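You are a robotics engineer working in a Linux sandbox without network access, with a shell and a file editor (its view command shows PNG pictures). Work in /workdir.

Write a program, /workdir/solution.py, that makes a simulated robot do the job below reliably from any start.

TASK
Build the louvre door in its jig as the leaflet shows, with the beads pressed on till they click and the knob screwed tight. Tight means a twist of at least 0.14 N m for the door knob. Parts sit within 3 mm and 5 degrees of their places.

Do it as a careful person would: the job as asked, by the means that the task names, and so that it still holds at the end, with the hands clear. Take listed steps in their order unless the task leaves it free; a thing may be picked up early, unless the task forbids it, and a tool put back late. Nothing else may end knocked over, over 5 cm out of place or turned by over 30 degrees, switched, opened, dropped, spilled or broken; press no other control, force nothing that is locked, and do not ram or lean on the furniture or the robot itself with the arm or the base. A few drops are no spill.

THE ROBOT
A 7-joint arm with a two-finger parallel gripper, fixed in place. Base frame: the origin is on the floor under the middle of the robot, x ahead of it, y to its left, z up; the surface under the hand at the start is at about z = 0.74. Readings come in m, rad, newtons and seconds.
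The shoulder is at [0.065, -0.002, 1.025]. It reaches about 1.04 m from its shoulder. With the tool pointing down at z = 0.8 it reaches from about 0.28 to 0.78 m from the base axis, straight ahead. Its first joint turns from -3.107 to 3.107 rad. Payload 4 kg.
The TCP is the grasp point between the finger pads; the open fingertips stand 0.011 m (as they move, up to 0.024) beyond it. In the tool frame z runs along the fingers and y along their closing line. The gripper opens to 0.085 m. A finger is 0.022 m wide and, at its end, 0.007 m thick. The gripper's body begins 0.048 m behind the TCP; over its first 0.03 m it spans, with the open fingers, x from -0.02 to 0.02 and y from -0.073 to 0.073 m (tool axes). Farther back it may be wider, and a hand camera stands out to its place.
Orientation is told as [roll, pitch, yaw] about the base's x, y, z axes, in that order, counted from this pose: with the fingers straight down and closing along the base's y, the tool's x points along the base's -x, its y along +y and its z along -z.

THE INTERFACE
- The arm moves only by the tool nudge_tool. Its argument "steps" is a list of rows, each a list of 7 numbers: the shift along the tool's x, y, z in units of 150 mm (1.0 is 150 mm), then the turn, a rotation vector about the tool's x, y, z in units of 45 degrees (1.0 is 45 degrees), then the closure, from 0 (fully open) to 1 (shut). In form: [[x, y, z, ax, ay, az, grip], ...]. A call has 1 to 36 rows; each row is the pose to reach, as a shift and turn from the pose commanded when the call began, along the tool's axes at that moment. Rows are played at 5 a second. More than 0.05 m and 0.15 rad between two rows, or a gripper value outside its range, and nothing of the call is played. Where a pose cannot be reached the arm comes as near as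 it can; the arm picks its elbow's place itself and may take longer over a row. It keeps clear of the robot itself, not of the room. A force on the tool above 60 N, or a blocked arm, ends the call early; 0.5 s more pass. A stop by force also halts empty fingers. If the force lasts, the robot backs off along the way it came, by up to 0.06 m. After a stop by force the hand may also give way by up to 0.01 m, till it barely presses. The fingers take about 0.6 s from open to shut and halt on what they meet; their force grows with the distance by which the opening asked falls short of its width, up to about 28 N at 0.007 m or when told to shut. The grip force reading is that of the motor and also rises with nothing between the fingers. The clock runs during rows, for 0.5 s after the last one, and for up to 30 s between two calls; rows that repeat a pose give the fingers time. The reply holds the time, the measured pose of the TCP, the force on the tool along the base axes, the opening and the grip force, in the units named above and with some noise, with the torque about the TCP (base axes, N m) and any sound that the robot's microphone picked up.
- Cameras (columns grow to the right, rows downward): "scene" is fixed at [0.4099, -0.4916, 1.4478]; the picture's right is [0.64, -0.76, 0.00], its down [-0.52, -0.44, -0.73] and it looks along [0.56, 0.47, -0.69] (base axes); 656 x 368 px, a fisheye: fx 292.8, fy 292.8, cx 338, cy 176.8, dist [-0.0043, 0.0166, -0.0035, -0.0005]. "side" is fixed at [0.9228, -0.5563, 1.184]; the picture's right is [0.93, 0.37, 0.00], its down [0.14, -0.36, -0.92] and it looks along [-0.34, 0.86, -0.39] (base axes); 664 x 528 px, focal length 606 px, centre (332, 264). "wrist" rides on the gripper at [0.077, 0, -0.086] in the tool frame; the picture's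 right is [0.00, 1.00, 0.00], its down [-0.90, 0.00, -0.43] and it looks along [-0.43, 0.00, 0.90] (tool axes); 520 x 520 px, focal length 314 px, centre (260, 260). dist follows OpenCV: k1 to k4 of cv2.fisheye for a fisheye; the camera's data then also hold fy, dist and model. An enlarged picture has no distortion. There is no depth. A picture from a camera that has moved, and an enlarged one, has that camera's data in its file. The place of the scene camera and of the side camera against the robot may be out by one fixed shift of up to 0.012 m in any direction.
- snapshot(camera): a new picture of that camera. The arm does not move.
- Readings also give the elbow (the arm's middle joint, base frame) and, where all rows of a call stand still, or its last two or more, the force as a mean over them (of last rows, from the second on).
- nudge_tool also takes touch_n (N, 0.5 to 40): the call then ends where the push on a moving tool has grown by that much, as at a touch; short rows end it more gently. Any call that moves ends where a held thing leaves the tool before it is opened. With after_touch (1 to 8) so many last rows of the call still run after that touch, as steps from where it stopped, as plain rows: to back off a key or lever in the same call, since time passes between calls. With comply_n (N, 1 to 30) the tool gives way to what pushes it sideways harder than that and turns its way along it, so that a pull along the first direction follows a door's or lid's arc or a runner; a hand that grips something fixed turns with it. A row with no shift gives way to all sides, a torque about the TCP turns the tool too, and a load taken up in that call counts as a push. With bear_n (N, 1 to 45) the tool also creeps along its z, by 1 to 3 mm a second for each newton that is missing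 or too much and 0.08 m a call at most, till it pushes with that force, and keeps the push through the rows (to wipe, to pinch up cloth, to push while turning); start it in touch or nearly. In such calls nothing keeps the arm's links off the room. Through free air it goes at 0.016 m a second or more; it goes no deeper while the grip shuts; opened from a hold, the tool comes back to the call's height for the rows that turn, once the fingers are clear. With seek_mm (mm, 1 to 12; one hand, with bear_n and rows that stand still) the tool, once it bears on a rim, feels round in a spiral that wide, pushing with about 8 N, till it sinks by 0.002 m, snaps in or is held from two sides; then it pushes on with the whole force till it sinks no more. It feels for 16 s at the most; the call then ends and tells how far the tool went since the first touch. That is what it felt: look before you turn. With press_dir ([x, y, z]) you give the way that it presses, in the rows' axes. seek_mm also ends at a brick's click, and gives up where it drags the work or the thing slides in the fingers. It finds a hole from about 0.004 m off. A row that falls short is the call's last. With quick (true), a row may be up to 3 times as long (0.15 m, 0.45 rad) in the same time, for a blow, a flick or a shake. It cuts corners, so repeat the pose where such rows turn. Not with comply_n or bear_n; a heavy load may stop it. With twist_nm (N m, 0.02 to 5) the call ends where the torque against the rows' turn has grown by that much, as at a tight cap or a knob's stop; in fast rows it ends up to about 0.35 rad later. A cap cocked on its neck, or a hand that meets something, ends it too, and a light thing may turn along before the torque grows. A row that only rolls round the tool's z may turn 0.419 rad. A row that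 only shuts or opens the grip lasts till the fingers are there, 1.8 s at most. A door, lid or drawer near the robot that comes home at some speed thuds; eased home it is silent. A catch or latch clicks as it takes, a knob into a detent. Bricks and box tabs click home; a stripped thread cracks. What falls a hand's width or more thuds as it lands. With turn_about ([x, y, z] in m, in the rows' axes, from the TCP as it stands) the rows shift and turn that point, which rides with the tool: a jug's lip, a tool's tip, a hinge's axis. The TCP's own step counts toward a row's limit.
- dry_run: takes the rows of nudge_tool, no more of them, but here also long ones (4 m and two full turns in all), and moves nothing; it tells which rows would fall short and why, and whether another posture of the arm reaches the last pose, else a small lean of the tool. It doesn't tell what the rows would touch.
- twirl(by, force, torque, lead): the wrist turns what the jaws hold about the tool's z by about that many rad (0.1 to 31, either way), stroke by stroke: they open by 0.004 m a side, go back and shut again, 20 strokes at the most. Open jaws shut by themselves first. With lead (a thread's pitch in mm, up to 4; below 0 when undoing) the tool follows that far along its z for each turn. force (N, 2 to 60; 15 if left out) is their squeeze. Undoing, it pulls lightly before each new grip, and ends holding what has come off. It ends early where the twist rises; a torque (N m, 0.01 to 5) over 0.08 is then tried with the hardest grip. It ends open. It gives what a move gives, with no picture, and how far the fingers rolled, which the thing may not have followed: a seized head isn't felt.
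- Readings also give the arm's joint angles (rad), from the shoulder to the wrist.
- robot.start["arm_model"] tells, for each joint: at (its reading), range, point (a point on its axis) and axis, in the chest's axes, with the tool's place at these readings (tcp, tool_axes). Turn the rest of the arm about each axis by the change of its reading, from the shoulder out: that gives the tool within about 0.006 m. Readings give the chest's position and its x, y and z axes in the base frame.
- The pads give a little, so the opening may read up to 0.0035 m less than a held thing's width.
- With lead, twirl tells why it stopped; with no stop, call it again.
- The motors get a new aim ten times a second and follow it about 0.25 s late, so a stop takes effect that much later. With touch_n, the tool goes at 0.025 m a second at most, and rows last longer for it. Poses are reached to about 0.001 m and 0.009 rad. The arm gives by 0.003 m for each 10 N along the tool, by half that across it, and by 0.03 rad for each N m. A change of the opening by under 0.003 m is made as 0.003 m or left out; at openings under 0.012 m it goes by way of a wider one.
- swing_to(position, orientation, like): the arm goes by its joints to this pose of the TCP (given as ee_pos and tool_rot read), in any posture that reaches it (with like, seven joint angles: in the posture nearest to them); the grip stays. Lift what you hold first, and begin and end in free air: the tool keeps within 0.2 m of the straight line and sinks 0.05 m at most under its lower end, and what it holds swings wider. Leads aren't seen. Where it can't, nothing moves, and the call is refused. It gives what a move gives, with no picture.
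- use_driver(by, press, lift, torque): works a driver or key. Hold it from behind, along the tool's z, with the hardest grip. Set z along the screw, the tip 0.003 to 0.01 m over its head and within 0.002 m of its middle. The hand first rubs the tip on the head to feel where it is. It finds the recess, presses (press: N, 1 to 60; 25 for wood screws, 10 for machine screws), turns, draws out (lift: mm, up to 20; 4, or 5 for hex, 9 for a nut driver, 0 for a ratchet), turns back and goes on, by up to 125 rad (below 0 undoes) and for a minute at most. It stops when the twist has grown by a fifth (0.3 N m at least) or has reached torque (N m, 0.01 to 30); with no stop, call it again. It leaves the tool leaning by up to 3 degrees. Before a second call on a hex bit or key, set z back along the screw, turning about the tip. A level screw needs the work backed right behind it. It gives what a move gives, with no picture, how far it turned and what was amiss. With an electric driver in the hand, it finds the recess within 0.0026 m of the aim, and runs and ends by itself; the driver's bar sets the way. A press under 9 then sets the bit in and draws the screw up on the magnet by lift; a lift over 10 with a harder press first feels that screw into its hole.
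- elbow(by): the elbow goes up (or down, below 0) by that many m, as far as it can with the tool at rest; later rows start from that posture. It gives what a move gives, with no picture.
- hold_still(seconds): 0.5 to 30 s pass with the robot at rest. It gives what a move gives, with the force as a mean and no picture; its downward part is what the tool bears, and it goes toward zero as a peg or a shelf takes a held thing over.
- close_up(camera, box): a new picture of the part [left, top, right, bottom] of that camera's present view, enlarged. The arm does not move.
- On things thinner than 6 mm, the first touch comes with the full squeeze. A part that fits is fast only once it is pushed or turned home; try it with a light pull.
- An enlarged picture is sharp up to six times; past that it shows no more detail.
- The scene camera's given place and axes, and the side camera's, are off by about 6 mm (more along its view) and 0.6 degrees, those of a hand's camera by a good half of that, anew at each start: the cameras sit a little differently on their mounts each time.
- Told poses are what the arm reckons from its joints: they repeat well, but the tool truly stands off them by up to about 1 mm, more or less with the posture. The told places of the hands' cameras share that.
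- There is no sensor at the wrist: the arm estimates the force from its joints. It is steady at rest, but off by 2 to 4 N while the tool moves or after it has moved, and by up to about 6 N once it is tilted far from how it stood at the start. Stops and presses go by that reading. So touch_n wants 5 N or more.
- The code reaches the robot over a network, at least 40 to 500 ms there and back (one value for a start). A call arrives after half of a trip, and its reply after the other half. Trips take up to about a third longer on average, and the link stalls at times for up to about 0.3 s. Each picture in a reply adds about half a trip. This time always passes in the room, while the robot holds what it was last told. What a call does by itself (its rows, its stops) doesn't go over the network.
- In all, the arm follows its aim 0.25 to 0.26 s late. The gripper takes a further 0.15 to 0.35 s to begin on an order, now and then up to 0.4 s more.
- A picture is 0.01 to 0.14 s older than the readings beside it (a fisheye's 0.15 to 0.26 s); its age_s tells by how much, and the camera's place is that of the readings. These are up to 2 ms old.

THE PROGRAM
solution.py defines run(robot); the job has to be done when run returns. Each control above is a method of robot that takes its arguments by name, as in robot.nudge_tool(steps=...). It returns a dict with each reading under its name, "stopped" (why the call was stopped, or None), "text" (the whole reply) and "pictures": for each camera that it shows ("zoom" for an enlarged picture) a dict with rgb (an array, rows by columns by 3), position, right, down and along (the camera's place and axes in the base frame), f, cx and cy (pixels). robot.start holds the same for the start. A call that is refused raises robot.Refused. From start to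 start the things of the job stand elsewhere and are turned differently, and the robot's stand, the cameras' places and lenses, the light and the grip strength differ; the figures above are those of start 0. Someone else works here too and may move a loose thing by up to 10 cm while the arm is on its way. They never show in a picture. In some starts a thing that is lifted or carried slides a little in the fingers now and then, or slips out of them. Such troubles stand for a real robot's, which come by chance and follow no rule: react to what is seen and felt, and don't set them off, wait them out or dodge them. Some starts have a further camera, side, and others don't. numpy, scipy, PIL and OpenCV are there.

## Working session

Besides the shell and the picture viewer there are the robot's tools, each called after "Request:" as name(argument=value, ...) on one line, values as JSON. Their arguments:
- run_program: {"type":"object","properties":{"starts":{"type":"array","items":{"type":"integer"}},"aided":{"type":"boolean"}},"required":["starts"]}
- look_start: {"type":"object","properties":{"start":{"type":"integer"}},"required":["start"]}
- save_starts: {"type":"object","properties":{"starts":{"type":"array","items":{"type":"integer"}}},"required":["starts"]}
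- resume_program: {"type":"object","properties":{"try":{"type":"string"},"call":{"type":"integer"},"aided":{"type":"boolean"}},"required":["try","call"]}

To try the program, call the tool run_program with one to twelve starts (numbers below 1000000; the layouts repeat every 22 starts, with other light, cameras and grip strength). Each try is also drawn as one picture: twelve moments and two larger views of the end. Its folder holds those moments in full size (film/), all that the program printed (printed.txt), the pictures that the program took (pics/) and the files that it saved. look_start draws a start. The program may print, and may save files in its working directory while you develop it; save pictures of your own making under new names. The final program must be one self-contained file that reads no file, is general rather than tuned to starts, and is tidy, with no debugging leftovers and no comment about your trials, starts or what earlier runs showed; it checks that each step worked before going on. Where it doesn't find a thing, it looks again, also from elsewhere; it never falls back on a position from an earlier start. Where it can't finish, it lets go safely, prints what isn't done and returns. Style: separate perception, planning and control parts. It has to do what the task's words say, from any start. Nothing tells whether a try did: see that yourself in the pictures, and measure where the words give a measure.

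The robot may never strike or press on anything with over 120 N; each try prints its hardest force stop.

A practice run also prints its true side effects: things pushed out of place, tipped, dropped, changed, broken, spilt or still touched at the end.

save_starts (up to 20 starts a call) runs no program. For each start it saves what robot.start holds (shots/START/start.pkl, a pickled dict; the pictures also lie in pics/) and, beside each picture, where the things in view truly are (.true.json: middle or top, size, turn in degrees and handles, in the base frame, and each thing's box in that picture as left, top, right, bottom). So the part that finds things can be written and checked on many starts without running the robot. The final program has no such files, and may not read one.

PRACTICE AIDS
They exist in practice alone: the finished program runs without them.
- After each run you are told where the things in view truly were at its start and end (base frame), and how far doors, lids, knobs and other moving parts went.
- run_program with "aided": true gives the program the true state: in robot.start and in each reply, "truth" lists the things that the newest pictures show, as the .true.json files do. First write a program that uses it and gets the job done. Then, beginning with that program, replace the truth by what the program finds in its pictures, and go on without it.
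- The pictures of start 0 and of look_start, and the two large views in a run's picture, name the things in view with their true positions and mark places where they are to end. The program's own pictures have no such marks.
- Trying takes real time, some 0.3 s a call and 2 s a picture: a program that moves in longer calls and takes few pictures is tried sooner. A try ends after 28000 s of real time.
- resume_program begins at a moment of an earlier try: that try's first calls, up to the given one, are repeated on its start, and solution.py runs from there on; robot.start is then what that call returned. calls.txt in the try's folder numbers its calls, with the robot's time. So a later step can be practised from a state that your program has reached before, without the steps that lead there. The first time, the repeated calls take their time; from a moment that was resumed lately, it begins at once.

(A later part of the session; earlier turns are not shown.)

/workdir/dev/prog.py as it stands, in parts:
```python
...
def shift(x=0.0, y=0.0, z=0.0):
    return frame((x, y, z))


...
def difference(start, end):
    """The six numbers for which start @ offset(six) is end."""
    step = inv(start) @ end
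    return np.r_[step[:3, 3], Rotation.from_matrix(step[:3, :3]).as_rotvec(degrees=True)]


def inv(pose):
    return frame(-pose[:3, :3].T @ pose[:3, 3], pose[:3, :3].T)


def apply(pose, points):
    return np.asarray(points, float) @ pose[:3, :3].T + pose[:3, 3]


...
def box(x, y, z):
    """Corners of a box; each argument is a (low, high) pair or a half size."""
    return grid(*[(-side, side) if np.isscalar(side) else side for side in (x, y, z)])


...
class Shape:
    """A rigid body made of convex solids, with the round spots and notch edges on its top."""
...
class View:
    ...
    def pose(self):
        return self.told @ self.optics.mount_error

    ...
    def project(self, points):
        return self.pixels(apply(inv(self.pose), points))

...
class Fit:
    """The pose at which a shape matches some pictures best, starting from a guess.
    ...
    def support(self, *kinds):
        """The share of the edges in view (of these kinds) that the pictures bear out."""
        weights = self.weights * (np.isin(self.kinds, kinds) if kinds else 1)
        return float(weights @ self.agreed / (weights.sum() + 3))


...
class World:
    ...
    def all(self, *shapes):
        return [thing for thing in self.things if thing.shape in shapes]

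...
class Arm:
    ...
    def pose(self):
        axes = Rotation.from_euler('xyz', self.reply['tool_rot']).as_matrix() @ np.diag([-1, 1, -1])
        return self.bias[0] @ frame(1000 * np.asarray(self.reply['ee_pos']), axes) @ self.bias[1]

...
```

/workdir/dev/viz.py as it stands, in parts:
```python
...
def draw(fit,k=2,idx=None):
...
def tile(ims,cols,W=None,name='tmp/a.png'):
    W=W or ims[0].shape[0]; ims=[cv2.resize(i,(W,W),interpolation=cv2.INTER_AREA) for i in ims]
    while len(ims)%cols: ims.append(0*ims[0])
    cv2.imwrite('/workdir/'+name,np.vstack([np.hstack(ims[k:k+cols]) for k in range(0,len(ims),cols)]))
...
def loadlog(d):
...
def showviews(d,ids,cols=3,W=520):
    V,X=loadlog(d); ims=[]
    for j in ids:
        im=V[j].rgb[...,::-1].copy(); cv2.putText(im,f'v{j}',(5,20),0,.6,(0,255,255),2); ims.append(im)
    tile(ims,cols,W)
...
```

```bash
cd /workdir && cat dev/build.py dev/tails/log.py dev/tails/trace.py dev/tails/t1.py dev/viz.py dev/tr.sh; ls dev/tails runs; nproc; free -g
```

```text
import sys,glob,pickle,base64,zlib
src=''.join(open(f).read().rstrip('\n')+'\n\n\n' for f in sorted(glob.glob('/workdir/dev/src/*.py')))
src=src.rstrip('\n')+'\n'
open('/workdir/dev/prog.py','w').write(src)
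for t in sys.argv[1:]:
    if t.startswith('resume:'):
        _,run,step=t.split(':'); C=pickle.load(open(f'/workdir/runs/{run}/ckpt.pkl','rb'))
        c=[c for c in C if c['step']==int(step)][0]; print('resume at call',c['calls'])
        src+=f"\nimport base64,zlib\nRESUME=pickle.loads(zlib.decompress(base64.b64decode({base64.b64encode(zlib.compress(pickle.dumps(c)))!r})))\n"
    else: src+='\n\n'+open(f'/workdir/dev/tails/{t}.py').read()
open('/workdir/solution.py','w').write(src)
compile(src,'solution.py','exec'); print('built',len(src.splitlines()),'lines')
import pickle, time
np.set_printoptions(precision=2, suppress=True, linewidth=170)
LOG = []
_init = View.__init__
def _view_init(self, picture, gap, optics):
    _init(self, picture, gap, optics)
    self.index = len(LOG)
    LOG.append(dict({k: v for k, v in picture.items() if k != 'rgb'}, gap=gap / 1000, png=cv2.imencode('.png', self.rgb)[1]))
View.__init__ = _view_init
def six(T): return difference(np.eye(4), T)
def dump(extra=None): pickle.dump((LOG, extra), open('log.pkl', 'wb'))
def _wrap(cls, name, after):
    f = getattr(cls, name)
    def g(self, *a, **k):
        r = f(self, *a, **k); after(self, r, *a, **k); return r
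    setattr(cls, name, g)
TR = []
CALLS = [0]
class Counting:
    def __init__(s, r): s.r = r; s.start = r.start; s.Refused = r.Refused
    def __getattr__(s, n):
        f = getattr(s.r, n)
        def g(**k):
            CALLS[0] += 1; r = f(**k)
            if n not in ('snapshot', 'close_up'):
                o = {a: b for a, b in k.items() if a != 'steps'}
                tr(f"  #{CALLS[0]} {n[:5]} n={len(k.get('steps', []))} {o or ''} F={np.round(r.get('mean force', r['force']), 1)} gap={r['finger_gap']*1000:.1f} {(r['stopped'] or '').replace('the force on the tool changed by as much as was asked; the commanded pose now lies on the row', 'TOUCH').replace('s line, as far along as the tool got', '')} {' / '.join(l for l in r['text'].splitlines() if l.split(':')[0] not in r)[:260]}")
            return r
        return g
def tr(s): TR.append(s)
B = [None]
def rel(T): return difference(B[0].jig, T) if B[0] is not None and B[0].jig is not None else six(T)
def _played(self, r, poses, *a, **k):
    TR[-1] += f" | err={difference(poses[-1], self.pose).round(1)}" + (f" part={apply(inv(B[0].jig), (self.pose @ self.held.pose)[:3, 3]).round(1)}" if self.held else '')
_wrap(Arm, 'play', _played)
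_wrap(Arm, 'look', lambda s, r: tr(f"  view {r.index} q={np.round(s.reply['joint angles'], 1)}"))
FITS = []
def _fitted(s, r, views, shape, guess, *a, **k):
    FITS.append((len(TR), [v.index for v in views], shape.name, guess, s.pose, [(t.shape.name, t.pose) for t in k.get('screens', ())]))
    if shape is not JIG: tr(f"  fit{len(FITS)-1} {shape.name} v{[v.index for v in views]} d={difference(guess, s.pose)} sup={s.support():.2f}/{s.support(NOTCH, SPOT):.2f} n={s.weights.sum():.0f}")
_wrap(Fit, '__init__', _fitted)
def save(extra=None):
    b = B[0]; open('trace.txt', 'w').write('\n'.join(TR) + '\n')
    dump(dict(colour=b.arm.optics.table_colour, mount=b.arm.optics.mount_error, J=b.jig, fits=FITS, things=[(t.shape.name, t.pose) for t in b.world.things]))
RESUME = None
CKPT = []
def checkpoint(step):
    b = B[0]; a = b.arm; T = b.world.things
    CKPT.append(pickle.loads(pickle.dumps(dict(step=step, calls=CALLS[0], things=[(t.shape.name, t.pose) for t in T], fitted={k: T.index(t) for k, t in b.fitted.items() if t in T},
        arm=(a.aim, a.bias, a.closure), optics=vars(a.optics), jig=b.jig, table=b.world.table, clutter=b.world.clutter))))
    pickle.dump(CKPT, open('ckpt.pkl', 'wb'))
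def restore(c):
    b = B[0]; a = b.arm; S = {s.name: s for s in globals().values() if isinstance(s, Shape)}
    for n, p in c['things']: b.world.add(S[n], p)
    b.fitted = {k: b.world.things[i] for k, i in c['fitted'].items()}
    a.aim, a.bias, a.closure = c['arm']; vars(a.optics).update(c['optics']); b.jig, b.world.table, b.world.clutter = c['jig'], c['table'], c['clutter']; CALLS[0] = c['calls']
    return c['step']
def run(robot):
    b = B[0] = Builder(Counting(robot)); first = 0
    try:
        if RESUME: first = restore(RESUME)
        else: b.jig = b.lookout.find_the_kit()
        steps = [(b.stile,), (b.stile,), (b.rail, -1), (b.rail, 1), (b.peg, -1, -1), (b.peg, -1, 1), (b.peg, 1, -1), (b.peg, 1, 1)] + [(b.slat, k) for k in range(9)] + [(b.bead, 'plain stile'), (b.bead, 'knob stile'), (b.knob,)]
        for k, (f, *a) in list(enumerate(steps))[first:]:
            checkpoint(k)
            for _ in range(3):
                try:
                    tr(f'== {k} {f.__name__} {a}'); f(*a); break
                except Setback as e:
                    tr(f'!! {e}'); print(e)
                    if b.arm.held: raise
        b.lookout.look_at(b.jig[:3, 3], 300)
    except Exception as e:
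        import traceback; print(traceback.format_exc()[-400:])
    save()
import sys,pickle,time; sys.path.insert(0,'/workdir/dev')
from prog import *
np.set_printoptions(precision=2,suppress=True,linewidth=200)
def draw(fit,k=2,idx=None):
    out=[]
    for e in fit.edges:
        im=cv2.resize(e.view.rgb[...,::-1],None,fx=k,fy=k,interpolation=cv2.INTER_CUBIC)
        im[cv2.resize(e.covered,None,fx=k,fy=k,interpolation=cv2.INTER_NEAREST)>0,0]=90
        px=e.view.project(apply(fit.pose,e.points)); ag=e.agreement(fit.pose)
        for p,a in zip(px,ag): cv2.circle(im,tuple((((p+.5)*k-.5)*16).astype(int)),14,(255,255,0) if a>.5 else (0,0,255),-1,cv2.LINE_AA,4)
        out.append(im)
    return out
def tile(ims,cols,W=None,name='tmp/a.png'):
    W=W or ims[0].shape[0]; ims=[cv2.resize(i,(W,W),interpolation=cv2.INTER_AREA) for i in ims]
    while len(ims)%cols: ims.append(0*ims[0])
    cv2.imwrite('/workdir/'+name,np.vstack([np.hstack(ims[k:k+cols]) for k in range(0,len(ims),cols)]))
def six(T): return difference(np.eye(4),T)
def loadlog(d):
    L,extra=pickle.load(open(f'/workdir/runs/{d}/log.pkl','rb')); o=Optics()
    class Lazy:
        def __len__(s): return len(L)
        def __getitem__(s,k):
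            if isinstance(k,slice): return [s[i] for i in range(len(L))[k]]
            p=L[k]; return View(dict(p,rgb=cv2.imdecode(p['png'],1)),p['gap']*1000,o)
    V=Lazy(); V.optics=o; V.raw=L
    if isinstance(extra,dict) and 'colour' in extra: o.table_colour=extra['colour']; o.mount_error=extra['mount']
    else: o.table_colour=table_colour(V[:12])
    return V,extra
import prog as _p
SHAPES={s.name:s for s in vars(_p).values() if isinstance(s,Shape)}
def overlay(v,shape,pose,k=2,screens=()):
    """model edges at a pose, coloured by agreement"""
    e=Edges(v,shape,pose,v.covered(screens)).measure(.5)
    class F: edges=[e]
    F.pose=pose
    return draw(F,k)[0]
def showfits(d,ids,cols=3,W=620,crop=None):
    V,X=loadlog(d); ims=[]
    for i in ids:
        _,vs,name,guess,pose,scr=X['fits'][i]
        for j in vs:
            im=overlay(V[j],SHAPES[name],pose,2,[Thing(SHAPES[n],p) for n,p in scr])
            if crop: x,y,s=crop; im=im[2*y:2*(y+s),2*x:2*(x+s)].copy()
            cv2.putText(im,f'fit{i} v{j} {name}',(5,25),0,.8,(0,255,255),2); ims.append(im)
    tile(ims,cols,W)
def showviews(d,ids,cols=3,W=520):
    V,X=loadlog(d); ims=[]
    for j in ids:
        im=V[j].rgb[...,::-1].copy(); cv2.putText(im,f'v{j}',(5,20),0,.6,(0,255,255),2); ims.append(im)
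    tile(ims,cols,W)
def world_of(X):
    w=World()
    for n,p in X['things']: w.add(SHAPES[n],p)
    return w
#!/bin/bash
# usage: tr.sh run pattern-from [lines]
sed -n "/$2/,\$p" /workdir/runs/$1/trace.txt | sed -E 's/ +/ /g; s/\[ /[/g; s/ \]/]/g; s/-0\. /0 /g; s/([0-9])\. /\1 /g; s/([0-9])\.\]/\1]/g; s/bias=[^q]*//; s/nudge //' | cut -c1-${4:-230} | head -${3:-60}
dev/tails:
cal0.py
log.py
small.py
survey0.py
t1.py
trace.py

runs:
003_start0
004_start0
005_start1
006_start1
007_start1
008_start0
008_start1
009_start15
009_start18
009_start4
009_start7
010_start1
011_start1
012_start1
013_start1
014_start1
015_start1
016_start1
017_start1
2
               total        used        free      shared  buff/cache   available
Mem:               3           0           3           0           0           3
Swap:              0           0           0
```

View /workdir/start0/pics/000_side.png

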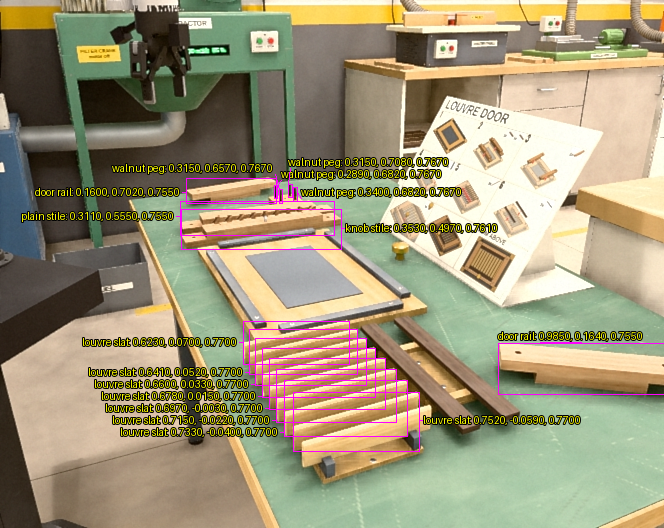

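```bash
cd /workdir && ls runs/017_start1 runs/017_start1/film | head -50; dev/tr.sh 017_start1 '== 15' 150 200 | grep -v '^ view' | head -130; cat tmp/det3.py; cat dev/truth.py
```

```text
runs/017_start1:
calls.txt
ckpt.pkl
film
film.png
log.pkl
pics
printed.txt
solution.py
trace.txt

runs/017_start1/film:
00_0s.png
01_30s.png
02_78s.png
03_113s.png
04_165s.png
05_207s.png
06_286s.png
07_360s.png
08_501s.png
09_619s.png
10_808s.png
11_888s.png
== 15 slat [7]
 #265 n=4 F=[2 2.1 -2.6] gap=12.0 | err=[-0.4 -0.8 -0.4 -0.2 0 0.1]
 #266 n=14 F=[1.1 1.9 -2.7] gap=12.0 | err=[-0.6 0 -0.5 0.3 0.1 -0]
 fit74 slat v[65] d=[-2.86 6.37 0.03 0 0 -1.05] sup=0.28/0.00 n=69
!! the slat is no longer where it was
== 15 slat [7]
 #268 n=4 F=[1.3 2.6 -2.8] gap=12.0 | err=[-0.4 0 -0.6 0.1 0.1 -0]
 #269 n=5 F=[1.3 2.6 -2.9] gap=12.0 | err=[-0.6 0 -1.1 0.1 0.1 0]
 #270 n=3 F=[1.4 2.2 -3.1] gap=12.0 | err=[0.5 -0.3 -0.1 -0.2 -0.3 0]
 fit75 slat v[66] d=[-1.81 6.42 0.02 0 0 -0.99] sup=0.29/0.00 n=69
!! the slat is no longer where it was
== 15 slat [7]
 #272 n=4 F=[1.3 2.1 -3.3] gap=12.0 | err=[0.3 -0.3 0 -0.1 -0.2 0]
 #273 n=5 F=[1.1 1.6 -3] gap=12.0 | err=[-0.4 0.3 0 -0.2 -0.2 0]
 fit76 slat v[67] d=[-2.18 6.41 0.03 0 0 -0.97] sup=0.29/0.00 n=70
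!! the slat is no longer where it was
== 16 slat [8]
 #275 n=4 F=[1.1 1.6 -2.9] gap=12.0 | err=[-0.3 0.2 0.1 -0.1 -0.2 0]
 #276 n=5 F=[0.9 1.1 -3.6] gap=12.0 | err=[0.5 -0.1 0.2 -0.1 -0.2 0]
 fit77 slat v[68] d=[-1.89 6.29 0.02 0 0 -0.93] sup=0.29/0.00 n=69
!! the slat is no longer where it was
== 16 slat [8]
 #278 n=4 F=[0.5 1.5 -3.7] gap=12.0 | err=[0.3 -0.2 0.3 -0.1 -0.2 0]
 #279 n=5 F=[0.6 2 -3] gap=12.0 | err=[0.2 0.1 0.7 0.1 0.2 0]
 fit78 slat v[69] d=[-2.19 6.18 0.03 0 0 -1.05] sup=0.28/0.00 n=69
!! the slat is no longer where it was
== 16 slat [8]
 #281 n=4 F=[0.4 2 -3] gap=12.0 | err=[0.2 0.1 0.4 0.1 0.1 0]
 #282 n=5 F=[0.4 2 -3] gap=12.0 | err=[0.3 0.1 0.5 0.2 0.1 0]
 fit79 slat v[70] d=[-2.47 6.18 0.03 0 0 -1.02] sup=0.27/0.00 n=69
!! the slat is no longer where it was
== 17 bead ['plain stile']
 #284 n=12 F=[0.4 1.4 -2.6] gap=12.0 | err=[-0.3 -0.5 0.4 0 0.1 -0]
 fit80 bead v[71] d=[2.11 -0.48 0 0 0 0.18] sup=0.56/0.00 n=104
 #286 n=4 F=[0.3 1.5 -2.6] gap=32.9 | err=[-0.2 -0.3 0.5 0 0.1 -0]
 #287 n=11 F=[0.3 0.3 -2.8] gap=32.9 | err=[0.1 -0.5 0.2 -0.1 0.3 -0]
 fit81 bead v[72] d=[-1.71 2.1 -0.41 0 0 0.02] sup=0.72/0.00 n=138
 #289 n=12 {'touch_n': 9} F=[0.4 -0.2 -0.8] gap=32.9 | err=[0.5 0.1 0 0.1 -0.1 0]
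 #290 n=4 F=[0.4 -0.2 -0.9] gap=0.0 | err=[0.5 0.1 0 0.1 -0.1 0]
 #291 n=4 F=[0.4 -0.2 -0.9] gap=32.9 | err=[0.5 0.1 -0.1 0.1 -0.1 0]
 #292 n=4 F=[0.9 0.8 -1.5] gap=32.9 | err=[0.2 -0.1 0.2 0.1 -0.1 0]
!! the fingers have missed the bead
== 17 bead ['plain stile']
 #293 n=11 F=[1 1.7 -3.4] gap=32.9 | err=[-0.2 0.4 -0.2 0.1 0.4 0.1]
 fit82 bead v[73] d=[2.61 -1.06 0 0 0 -0.04] sup=0.66/0.00 n=102
 #295 n=4 F=[1 1.7 -3.5] gap=32.9 | err=[-0.2 0.3 0 0.1 0.2 0]
 #296 n=11 F=[-0.6 2.1 -1.6] gap=32.9 | err=[0.2 -0.2 -0.1 0 -0.2 -0.1]
 fit83 bead v[74] d=[-1.44 2.38 -0.29 0 0 0.22] sup=0.69/0.00 n=140
 #298 n=12 {'touch_n': 9} F=[0.5 2 -0.9] gap=32.9 | err=[0.3 0.2 0.2 0 -0.1 0.1]
 #299 n=4 F=[0.5 2 -1] gap=0.0 | err=[0.3 0.2 0 0 -0.1 0.1]
 #300 n=4 F=[0.5 2 -1] gap=32.9 | err=[0.3 0.2 0 0 -0.1 0.1]
 #301 n=4 F=[-0.2 2.2 -3.8] gap=32.9 | err=[0.5 0.4 0.6 0 0 0.1]
!! the fingers have missed the bead
== 17 bead ['plain stile']
 #302 n=11 F=[0.7 1.6 -2.3] gap=32.9 | err=[-0.4 0.1 0.4 -0.1 -0.1 0.1]
 fit84 bead v[75] d=[2.57 -0.56 0 0 0 0.14] sup=0.63/0.00 n=104
 #304 n=4 F=[0.7 1.5 -2.5] gap=32.9 | err=[-0.3 0.1 0.4 -0.1 -0.1 0]
 #305 n=11 F=[0.4 0.8 -1] gap=32.9 | err=[-0.1 0.1 0.3 0.2 0 -0]
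 fit85 bead v[76] d=[-1.53 2.39 -0.43 0 0 0.07] sup=0.69/0.00 n=140
 #307 n=12 {'touch_n': 9} F=[0.3 2.7 -0.5] gap=32.9 | err=[0.4 0.2 0.2 0.1 0 -0.1]
 #308 n=4 F=[0.3 2.7 -0.5] gap=0.0 | err=[0.4 0.2 0.2 0.1 0 -0.1]
 #309 n=4 F=[0.3 2.7 -0.5] gap=32.9 | err=[0.4 0.2 0.2 0.1 0 -0.1]
 #310 n=4 F=[1.3 1.7 -3.6] gap=32.9 | err=[-0.3 -0.4 -0.1 0.1 0 -0.2]
!! the fingers have missed the bead
== 18 bead ['knob stile']
 #311 n=11 F=[-0.3 2.7 -3.1] gap=32.9 | err=[-0.2 -0.2 0.2 0 0 0.2]
 fit86 bead v[77] d=[2.67 -1.24 0 0 0 0.68] sup=0.69/0.00 n=103
 #313 n=4 F=[-0.4 3 -3.1] gap=32.9 | err=[-0.1 -0.1 0.1 0 0 0.1]
 #314 n=11 F=[0.6 2.6 -2] gap=32.9 | err=[0.2 0.1 -0.3 0.1 0.2 0.2]
 fit87 bead v[78] d=[-1.71 2.13 -0.41 0 0 -0.56] sup=0.69/0.00 n=138
 #316 n=12 {'touch_n': 9} F=[0.8 1.5 -0.5] gap=32.9 | err=[0.5 0.2 -0.3 -0.1 0.2 -0]
 #317 n=4 F=[0.8 1.4 -0.5] gap=0.0 | err=[0.5 0.2 -0.4 -0.1 0.2 -0]
 #318 n=4 F=[0.8 1.4 -0.5] gap=32.9 | err=[0.5 0.2 -0.4 -0.1 0.2 -0]
 #319 n=4 F=[0.8 1.3 -2] gap=32.9 | err=[-0.3 0.1 -0.2 0 0.2 -0]
!! the fingers have missed the bead
== 18 bead ['knob stile']
 #320 n=11 F=[1 2.4 -4.3] gap=32.9 | err=[0.1 -0.2 0 -0.1 0.3 -0.1]
 fit88 bead v[79] d=[2.36 -1.15 0 0 0 -0] sup=0.60/0.00 n=102
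 #322 n=4 F=[1.1 2.4 -4.3] gap=32.9 | err=[0 -0.1 0.1 -0.1 0.2 -0.1]
 #323 n=11 F=[0.4 1.5 -1.6] gap=32.9 | err=[-0.2 0.6 0 0.1 0.3 0]
 fit89 bead v[80] d=[-1.59 2.53 -0.31 0 0 0.19] sup=0.70/0.00 n=138
 #325 n=12 {'touch_n': 9} F=[0.2 1.4 -1.6] gap=32.9 | err=[0 -0.1 0.3 0.2 0.1 0.2]
 #326 n=4 F=[0.2 1.5 -1.6] gap=0.0 | err=[0.2 -0.2 -0.1 0.2 0.2 0.2]
 #327 n=4 F=[0.2 1.5 -1.6] gap=32.9 | err=[0.2 -0.2 -0.1 0.2 0.2 0.2]
 #328 n=4 F=[1.5 1 -4.4] gap=32.9 | err=[-0.4 0.4 0.1 0.2 0.2 0.2]
!! the fingers have missed the bead
== 18 bead ['knob stile']
 #329 n=11 F=[1.5 1.2 -1.7] gap=32.9 | err=[-0.4 -0.3 -0.4 -0.2 0 0.1]
 fit90 bead v[81] d=[2.85 -0.38 0 0 0 -0.05] sup=0.66/0.00 n=102
 #331 n=4 F=[1.3 1.2 -1.6] gap=32.9 | err=[-0.3 -0.2 0 -0.1 0 0.1]
 #332 n=11 F=[1.1 1.6 -1.8] gap=32.9 | err=[-0.1 0.5 0.5 0.2 -0.1 0.1]
 fit91 bead v[82] d=[-2.01 2.25 -0.28 0 0 0.21] sup=0.66/0.00 n=140
 #334 n=13 {'touch_n': 9} F=[-1.1 1.2 -3.3] gap=32.9 | err=[0.3 0.2 0.1 0 0.1 -0.2]
 #335 n=4 F=[-1 1.2 -3.3] gap=0.0 | err=[0.3 0.2 0 0.1 0.1 -0.2]
 #336 n=4 F=[-1 1.2 -3.3] gap=32.9 | err=[0.3 0.2 -0.1 0.1 0.1 -0.2]
 #337 n=4 F=[-0.3 1 -2.7] gap=32.9 | err=[0 0.1 -0.1 0.1 0.1 -0.2]
!! the fingers have missed the bead
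== 19 knob []
 #338 n=21 F=[0.1 1.6 -3.1] gap=32.9 
 #339 n=7 F=[0.2 0.8 -1.4] gap=32.9 | err=[0.2 -0.2 0.1 0.1 0.1 0.1]
 fit92 knob v[83] d=[0.06 -2.6 0 0 0 0.17] sup=0.34/0.00 n=25
 #341 n=18 F=[0.2 2.4 -1.6] gap=32.9 | err=[0 -0.6 -0.2 -0.1 0 -0.2]
 fit93 knob v[84] d=[-1.08 -2.08 0 0 0 -0.02] sup=0.45/0.00 n=15
 #343 n=14 F=[0.7 0.4 -2.7] gap=32.9 | err=[0.3 0.3 0.2 -0.3 0.2 0.2]
 fit94 knob v[85] d=[-2.79 -2.07 0 0 0 -0.12] sup=0.69/0.00 n=25
 #345 n=4 F=[0.6 0.4 -2.8] gap=52.1 | err=[0.2 0.3 0.1 -0.2 0.1 0.1]
 #346 n=13 F=[-0.4 2.4 -2.9] gap=52.1 | err=[0.2 0.4 -0.1 -0.1 0.3 -0]
 fit95 knob v[86] d=[-0.18 0.81 -0.3 0 0 -0] sup=0.54/0.00 n=30
 #348 n=11 {'touch_n': 9} F=[-0.2 0.4 -3.3] gap=52.1 | err=[0.1 -0.2 1 -0.1 0.1 0.1]
 #349 n=4 F=[-0.1 0.6 -2.9] gap=31.7 | err=[0.5 0 0.1 -0.1 0.2 0.1]
 #350 n=5 F=[2 1.1 -3.8] gap=31.7 | err=[0.2 0.4 -0.1 -0.1 0.2 0.1] part=[262.3 297.5 17.6]
 #351 n=33 F=[1.6 2.6 -2.7] gap=31.7 | err=[-1.4 0.4 1.9 0.2 0 -0.1] part=[-515.5 114.7 10.4]
 #352 n=3 F=[0.2 2.7 -3.7] gap=31.7 | err=[-0.5 -0.5 -0.1 -0.5 0.1 0.1] part=[-515.7 114.3 12.6]
 #353 n=21 {'touch_n': 6} F=[0.2 -0.2 -2.7] gap=31.7 stopped in row 11: TOUCH' | err=[17.2 -0.6 -30.3 -0.5 0.1 0.1] part=[-515.9 114.4 -12.4]
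 #354 n=4 F=[0.5 -0.1 -3] gap=56.4 | err=[0 -0.6 -0.1 -0.4 0.1 0.1]
 #355 n=6 F=[0.3 0.8 -2.6] gap=56.4 | err=[0 -0.3 -0.3 -0.3 0.1 0.1]
 #356 n=9 F=[0.7 1.7 -0.3] gap=56.4 | err=[-0.2 -0.5 0.1 -0.1 0 0.2]
 fit96 knob v[87] d=[-4.34 -0.32 0 0 0 -11.77] sup=0.91/0.00 n=31
 #358 n=4 F=[1 1.6 -0.2] gap=52.3 | err=[-0.2 -0.4 -0.1 -0.1 0.1 0.1]
 #359 n=6 F=[0.5 2.6 -3.7] gap=52.3 | err=[-0.3 0.3 0.8 -0.1 0.1 0.3]
 fit97 knob v[88] d=[-2.12 -2 -0.09 0 0 -0.15] sup=0.52/0.00 n=33
 #361 n=11 {'touch_n': 9} F=[1.7 1.2 -0.8] gap=52.3 | err=[-0.5 0 0.8 -0.1 -0.1 0]
 #362 n=4 F=[1.7 1.1 -0.7] gap=31.9 | err=[-0.3 -0.2 0.1 -0.1 0 0]
 #363 n=5 F=[-0.5 2 -2.6] gap=31.9 | err=[0 0 -0.3 -0.1 0 0] part=[-513.1 111 17.9]
 #364 n=20 F=[-0.1 0.4 -2.4] gap=31.9 | err=[-0.9 0.3 -2.3 -0.4 0.3 -0.2] part=[0.6 -102.6 67.2]
 #365 n=3 F=[0.7 2 -1.1] gap=31.9 | err=[-0.5 -0.2 0.6 0.4 -0.2 0.2] part=[-0.1 -101.9 64.3]
import sys; sys.path.insert(0,'dev')
from viz import *
import prog
for d in sys.argv[1:]:
    V,X=loadlog(d); G=X['groups']; J,err=calibrate([V[g[0]] for g in G],X['J']); S=V[:12]; tb=table_outline(S); known=[Thing(JIG,J)]; print(d)
    for n,c,sh in (('LEAFLET',1,LEAFLET),('RACK',1,RACK),('STILE',2,PLAIN_STILE),('RAIL',2,RAIL),('BEAD',2,BEAD),('BLOCK',1,BLOCK),('KNOB',1,KNOB)):
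        F=search(S,getattr(prog,n+'_PATTERN'),c+1,tb,known); print(' ',n,[six(inv(J)@p)[[0,1,5]].round(1).tolist() for p in F])
        known+=[Thing(sh,p) for p in F[:c]]
import json,glob,numpy as np,pickle
def things(s):
    T={}
    for f in sorted(glob.glob(f'/workdir/shots/{s}/pics/*.true.json')):
        for t in json.load(open(f))['things']:
            p=t['centre']; T[(t['name'],round(p[0],3),round(p[1],3))]=t
    return list(T.values())
def start(s): return pickle.load(open(f'/workdir/shots/{s}/start.pkl','rb'))
if __name__=='__main__':
  for s in range(22):
    st=start(s); T=things(s)
    sl=[t['centre'] for t in T if 'slat' in t['name']]; pg=[t['centre'] for t in T if 'peg' in t['name']]
    print(s,np.round(st['ee_pos'],2),list(st['pictures'])[2:],np.round(st['chest position'],2),'slats',np.round(np.mean(sl,0)[:2],2) if sl else '',[t['yaw'] for t in T if 'slat' in t['name']][:1],'pegs',np.round(np.mean(pg,0)[:2],2) if pg else '','|',' '.join(f"{t['name'].split()[-1] if 'stile' not in t['name'] else t['name'][:1]+'st'}({t['centre'][0]:.2f},{t['centre'][1]:.2f},{t['yaw']:.0f})" for t in T if 'slat' not in t['name'] and 'peg' not in t['name']))
```

```bash
cd /workdir && python3 -c "
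import sys; sys.path.insert(0,'dev')
from viz import *
showviews('017_start1',[71,72,77,78,65,68],3,600)
"; dev/tr.sh 017_start1 '#365' 30 400
```

```text
 #365 n=3 F=[0.7 2 -1.1] gap=31.9 | err=[-0.5 -0.2 0.6 0.4 -0.2 0.2] part=[-0.1 -101.9 64.3]
 view 89 q=[-0.7 0.4 -0.3 2.1 0.2 0.7 -0.5]
 fit98 knob v[89, 90] d=[4.16 1.61 -0.45 0.85 -10.23 0.07] sup=0.70/0.00 n=163
 #368 n=22 {'touch_n': 7} F=[0.6 0.6 -1.6] gap=31.9 stopped in row 18: TOUCH' | err=[-1.6 -1.3 -11.9 0.3 0 0.1] part=[0.6 -101.7 37.1]
 #369 twirl n=0 {'by': 31, 'force': 25, 'torque': 0.2, 'lead': 1} F=[3.9 1.1 -0.2] gap=0.0 the grip shut on nothing 
 #370 n=4 F=[1.9 1 -1.8] gap=57.6 | err=[0.1 0.3 0 0 0 0]
 #371 n=6 F=[-1.5 0.5 -2.6] gap=57.6 | err=[0 -0.5 -0.2 0 0 0]
 #372 n=11 F=[-0.8 0.8 -2.6] gap=57.6 | err=[0 0.3 0.2 -0.1 0 -0.2]
 view 91 q=[0.4 0.5 1.1 1.7 -0.5 1.2 0.5]
```

View /workdir/tmp/a.png

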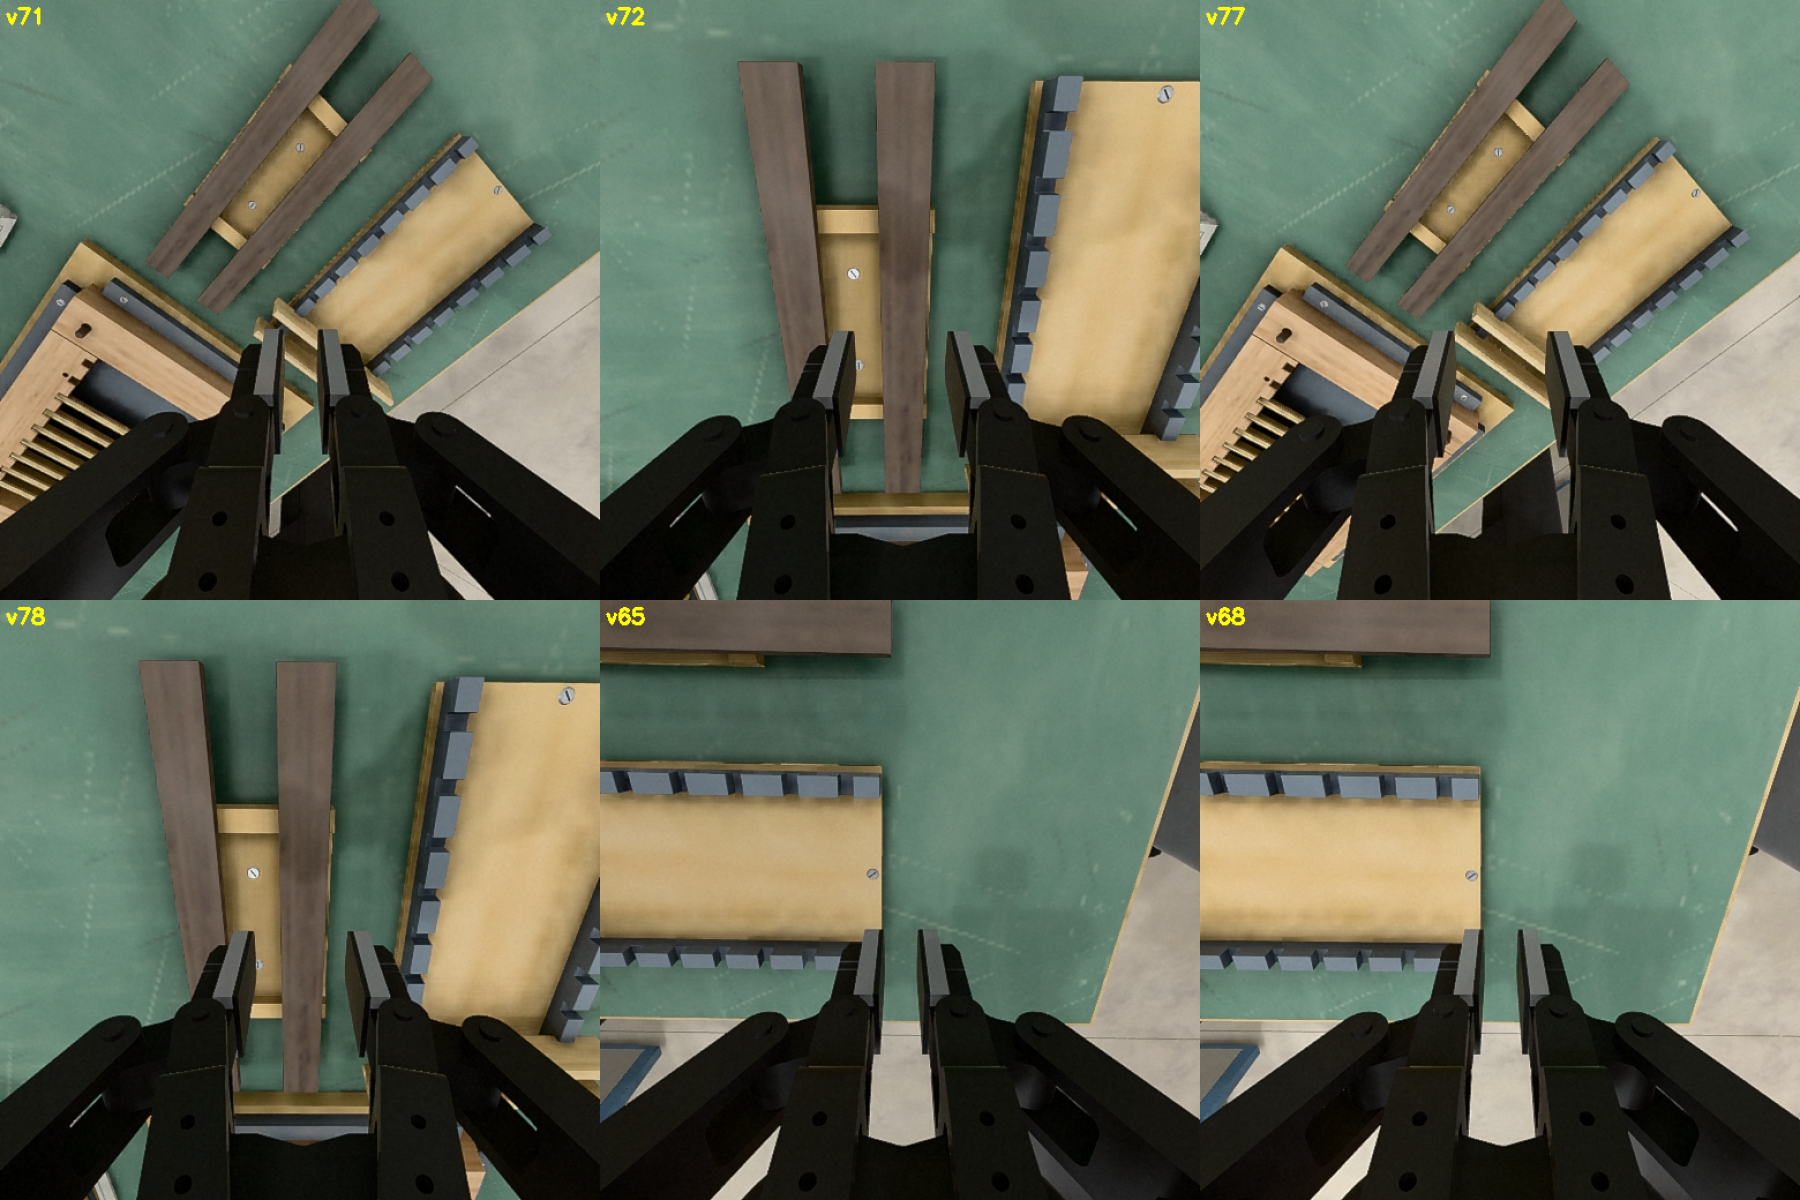

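```bash
cd /workdir && cat > tmp/bead.py <<'E'
import sys; sys.path.insert(0,'dev')
from viz import *
V,X=loadlog('017_start1'); J=X['J']
beads=[p for n,p in X['things'] if n=='bead']
c=beads[0][:3,3]
ims=[];ids=[]
for j in range(len(V)):
    r=V.raw[j]
    if r['f']>400: continue
    v=V[j]; px=v.project(c[None])[0]; z=apply(inv(v.pose),c)[2]
    if z>0 and (px>20).all() and (px<500).all() and v.hidden[int(px[1]),int(px[0])]==0: ids.append(j); print(j,px,z,apply(inv(J),v.pose[:3,3]))
E
python3 tmp/bead.py; cat dev/lib0.py | head -60
```

```text
0 [475.95  41.51] 421.5517245848225 [ 11.16  13.93 496.95]
7 [215.69 246.48] 486.20078833149296 [322.71 -32.   492.52]
8 [448.51 286.16] 479.19346661942666 [ 62.19 151.81 491.68]
29 [324.54 300.47] 248.75837419244408 [352.66 161.09 252.56]
30 [448.43 324.71] 172.8348382885614 [383.25 181.9  180.66]
71 [212.63 137.94] 269.3134894676689 [385.38  57.45 300.76]
73 [210.96 144.43] 271.77475134643566 [389.57  57.86 301.05]
74 [176.7  297.82] 192.40537114851998 [447.12  21.52 176.07]
75 [210.56 142.01] 270.20794011221074 [389.48  58.68 300.17]
76 [176.7  298.05] 191.84842383708565 [446.91  21.71 175.57]
77 [211.5  142.39] 270.8536716069892 [389.28  58.47 300.67]
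78 [176.83 297.84] 192.10518180892336 [446.7   22.6  176.26]
79 [211.31 144.21] 271.4861762643542 [388.67  58.86 300.95]
80 [176.09 298.89] 192.4534552551754 [446.81  20.62 176.26]
81 [210.4  142.44] 270.849987119356 [388.87  58.67 300.86]
82 [176.03 298.69] 192.0470243486635 [446.92  20.63 175.67]
84 [410.7  314.06] 370.64560904793075 [223.53 226.86 380.35]
import numpy as np, cv2, time, pickle
from scipy.spatial.transform import Rotation as Rot
np.set_printoptions(precision=4,suppress=True,linewidth=170)
R0=np.diag([-1.,1,-1])
def rpy(R): return Rot.from_matrix(R@R0).as_euler('xyz')
def mat(r): return Rot.from_euler('xyz',r).as_matrix()@R0
def Rz(d): return Rot.from_euler('z',d,degrees=True).as_matrix()
def Ry(d): return Rot.from_euler('y',d,degrees=True).as_matrix()
def Rx(d): return Rot.from_euler('x',d,degrees=True).as_matrix()
CAM=np.array([0.077,0,-0.086])
class A:
    def __init__(s,robot):
        s.r=robot; s.last=robot.start
        s.p=np.array(s.last['ee_pos']); s.R=mat(s.last['tool_rot']); s.g=0.; s.n=0; s.log=[]
    def rows(s,p,R,g=None,step=0.045,n=None):
        d=s.R.T@(np.array(p)-s.p); rv=Rot.from_matrix(s.R.T@R).as_rotvec()
        n=n or max(1,int(np.ceil(max(np.linalg.norm(d)/step,np.linalg.norm(rv)/0.14))))
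        g=s.g if g is None else g
        return [[*map(float,d*k/n/0.15),*map(float,rv*k/n/(np.pi/4)),float(g)] for k in range(1,n+1)]
    def go(s,p,R=None,g=None,step=0.045,hold=1,quiet=False,**kw):
        R=s.R if R is None else R
        rows=s.rows(p,R,g,step)
        rows=rows+[rows[-1]]*hold
        r=s.r.nudge_tool(steps=rows[:36],**kw); s.last=r
        if g is not None: s.g=g
        e=np.array(r['ee_pos'])-p
        if r['stopped'] or np.linalg.norm(e)>0.004:
            s.p=np.array(r['ee_pos']); s.R=mat(r['tool_rot'])
        else: s.p=np.array(p,float); s.R=R
        if not quiet: print('go',np.round(p,4),'err',np.round(e*1000,1),np.round(Rot.from_matrix(mat(r['tool_rot'])@R.T).as_rotvec(),4),r['stopped'],r['force'],r['finger_gap'],r['joint angles'])
        return r
    def pic(s,name,box=None,cam='wrist'):
        if box is None: r=s.r.snapshot(camera=cam); p=r['pictures'][cam]
        else: r=s.r.close_up(camera=cam,box=[int(b) for b in box]); p=r['pictures']['zoom']
        p=dict(p); p['ee_pos']=s.last['ee_pos']; p['tool_rot']=s.last['tool_rot']; p['q']=s.last['joint angles']; p['gap']=s.last['finger_gap']
        pickle.dump(p,open(name+'.pkl','wb'))
        return p
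    def look(s,target,dist,yaw,pitch,hold=5):
        R=Rz(yaw)@Ry(pitch)@R0
        al=R@np.array([-0.4315,0,0.9022])
        c=np.array(target)-dist*al
        return s.go(c-R@CAM,R,hold=hold)
```

```bash
cd /workdir && cat > tmp/bead.py <<'E'
import sys; sys.path.insert(0,'dev')
from viz import *
V,X=loadlog('017_start1'); J=X['J']
beads=[p for n,p in X['things'] if n=='bead']
print([difference(J,b) for b in beads])
vs=[V[j] for j in (7,8,29,30,71,74,84)]
for y in (20,74):
  for L,W,T in ((122,12,8),(125,12,8),(120,12,8),(122,12,6),(122,12,10),(124,11.5,8)):
    S=Shape('b',[box(L,W,(0,T))])
    g=J@shift(348,y,0)
    for fr in ((6,6,8,0.01,0.01,3),(6,6,8,3,3,3)):
        f=Fit(vs,S,g,fr,reach=4)
        print(y,L,W,T,difference(J,f.pose),round(f.support(),3))
S=Shape('b',[box(122,12,(0,8))]); f=Fit(vs,S,J@shift(348,20,0),(6,6,8,3,3,3),reach=4)
tile(draw(f)[1:],3,620)
E
python3 tmp/bead.py
```

```text
[array([342.6 ,  71.86,  12.72,   0.  ,   0.01, 179.77]), array([346.49,  19.01,  12.44,  -0.  ,   0.01, 179.94])]
20 122 12 8 [347.8   19.67   0.07   0.     0.     0.05] 0.89
20 122 12 8 [347.81  20.08   0.14   3.37   0.05   0.04] 0.87
20 125 12 8 [344.85  19.66  -0.02   0.    -0.     0.06] 0.919
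20 125 12 8 [344.86  20.06   0.08   3.5   -0.01   0.06] 0.908
20 120 12 8 [349.8   19.69   0.07   0.     0.     0.05] 0.897
20 120 12 8 [349.8   20.08   0.17   3.31   0.05   0.04] 0.878
20 122 12 6 [348.01  19.66   0.64  -0.    -0.     0.03] 0.884
20 122 12 6 [348.02  19.29   0.63  -4.19   0.04   0.03] 0.885
20 122 12 10 [347.47  19.69   0.15   0.     0.     0.07] 0.761
20 122 12 10 [347.53  20.2    0.27   2.45   0.36   0.01] 0.798
20 124 11.5 8 [345.74  19.82   0.26  -0.     0.     0.07] 0.843
20 124 11.5 8 [345.79  19.57   0.08  -2.2    0.03   0.07] 0.833
74 122 12 8 [348.05  73.63  -0.55   0.    -0.     0.07] 0.878
74 122 12 8 [347.94  73.85  -0.36   3.14   0.04   0.05] 0.88
74 125 12 8 [345.01  73.64  -0.53   0.     0.     0.06] 0.907
74 125 12 8 [344.96  73.85  -0.37   2.98   0.03   0.04] 0.902
74 120 12 8 [350.05  73.63  -0.56   0.    -0.     0.08] 0.894
74 120 12 8 [349.95  73.84  -0.37   3.11   0.04   0.05] 0.89
74 122 12 6 [348.39  73.7    0.88  -0.     0.     0.04] 0.876
74 122 12 6 [348.3   73.58   0.87  -3.69   0.06   0.04] 0.875
74 122 12 10 [348.08  73.61  -2.62   0.     0.     0.14] 0.791
74 122 12 10 [347.41  75.9    0.98  13.97   0.16   0.07] 0.789
74 124 11.5 8 [345.75  73.92   0.17  -0.     0.     0.08] 0.861
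74 124 11.5 8 [345.79  73.72   0.08  -2.58   0.09   0.06] 0.859
```

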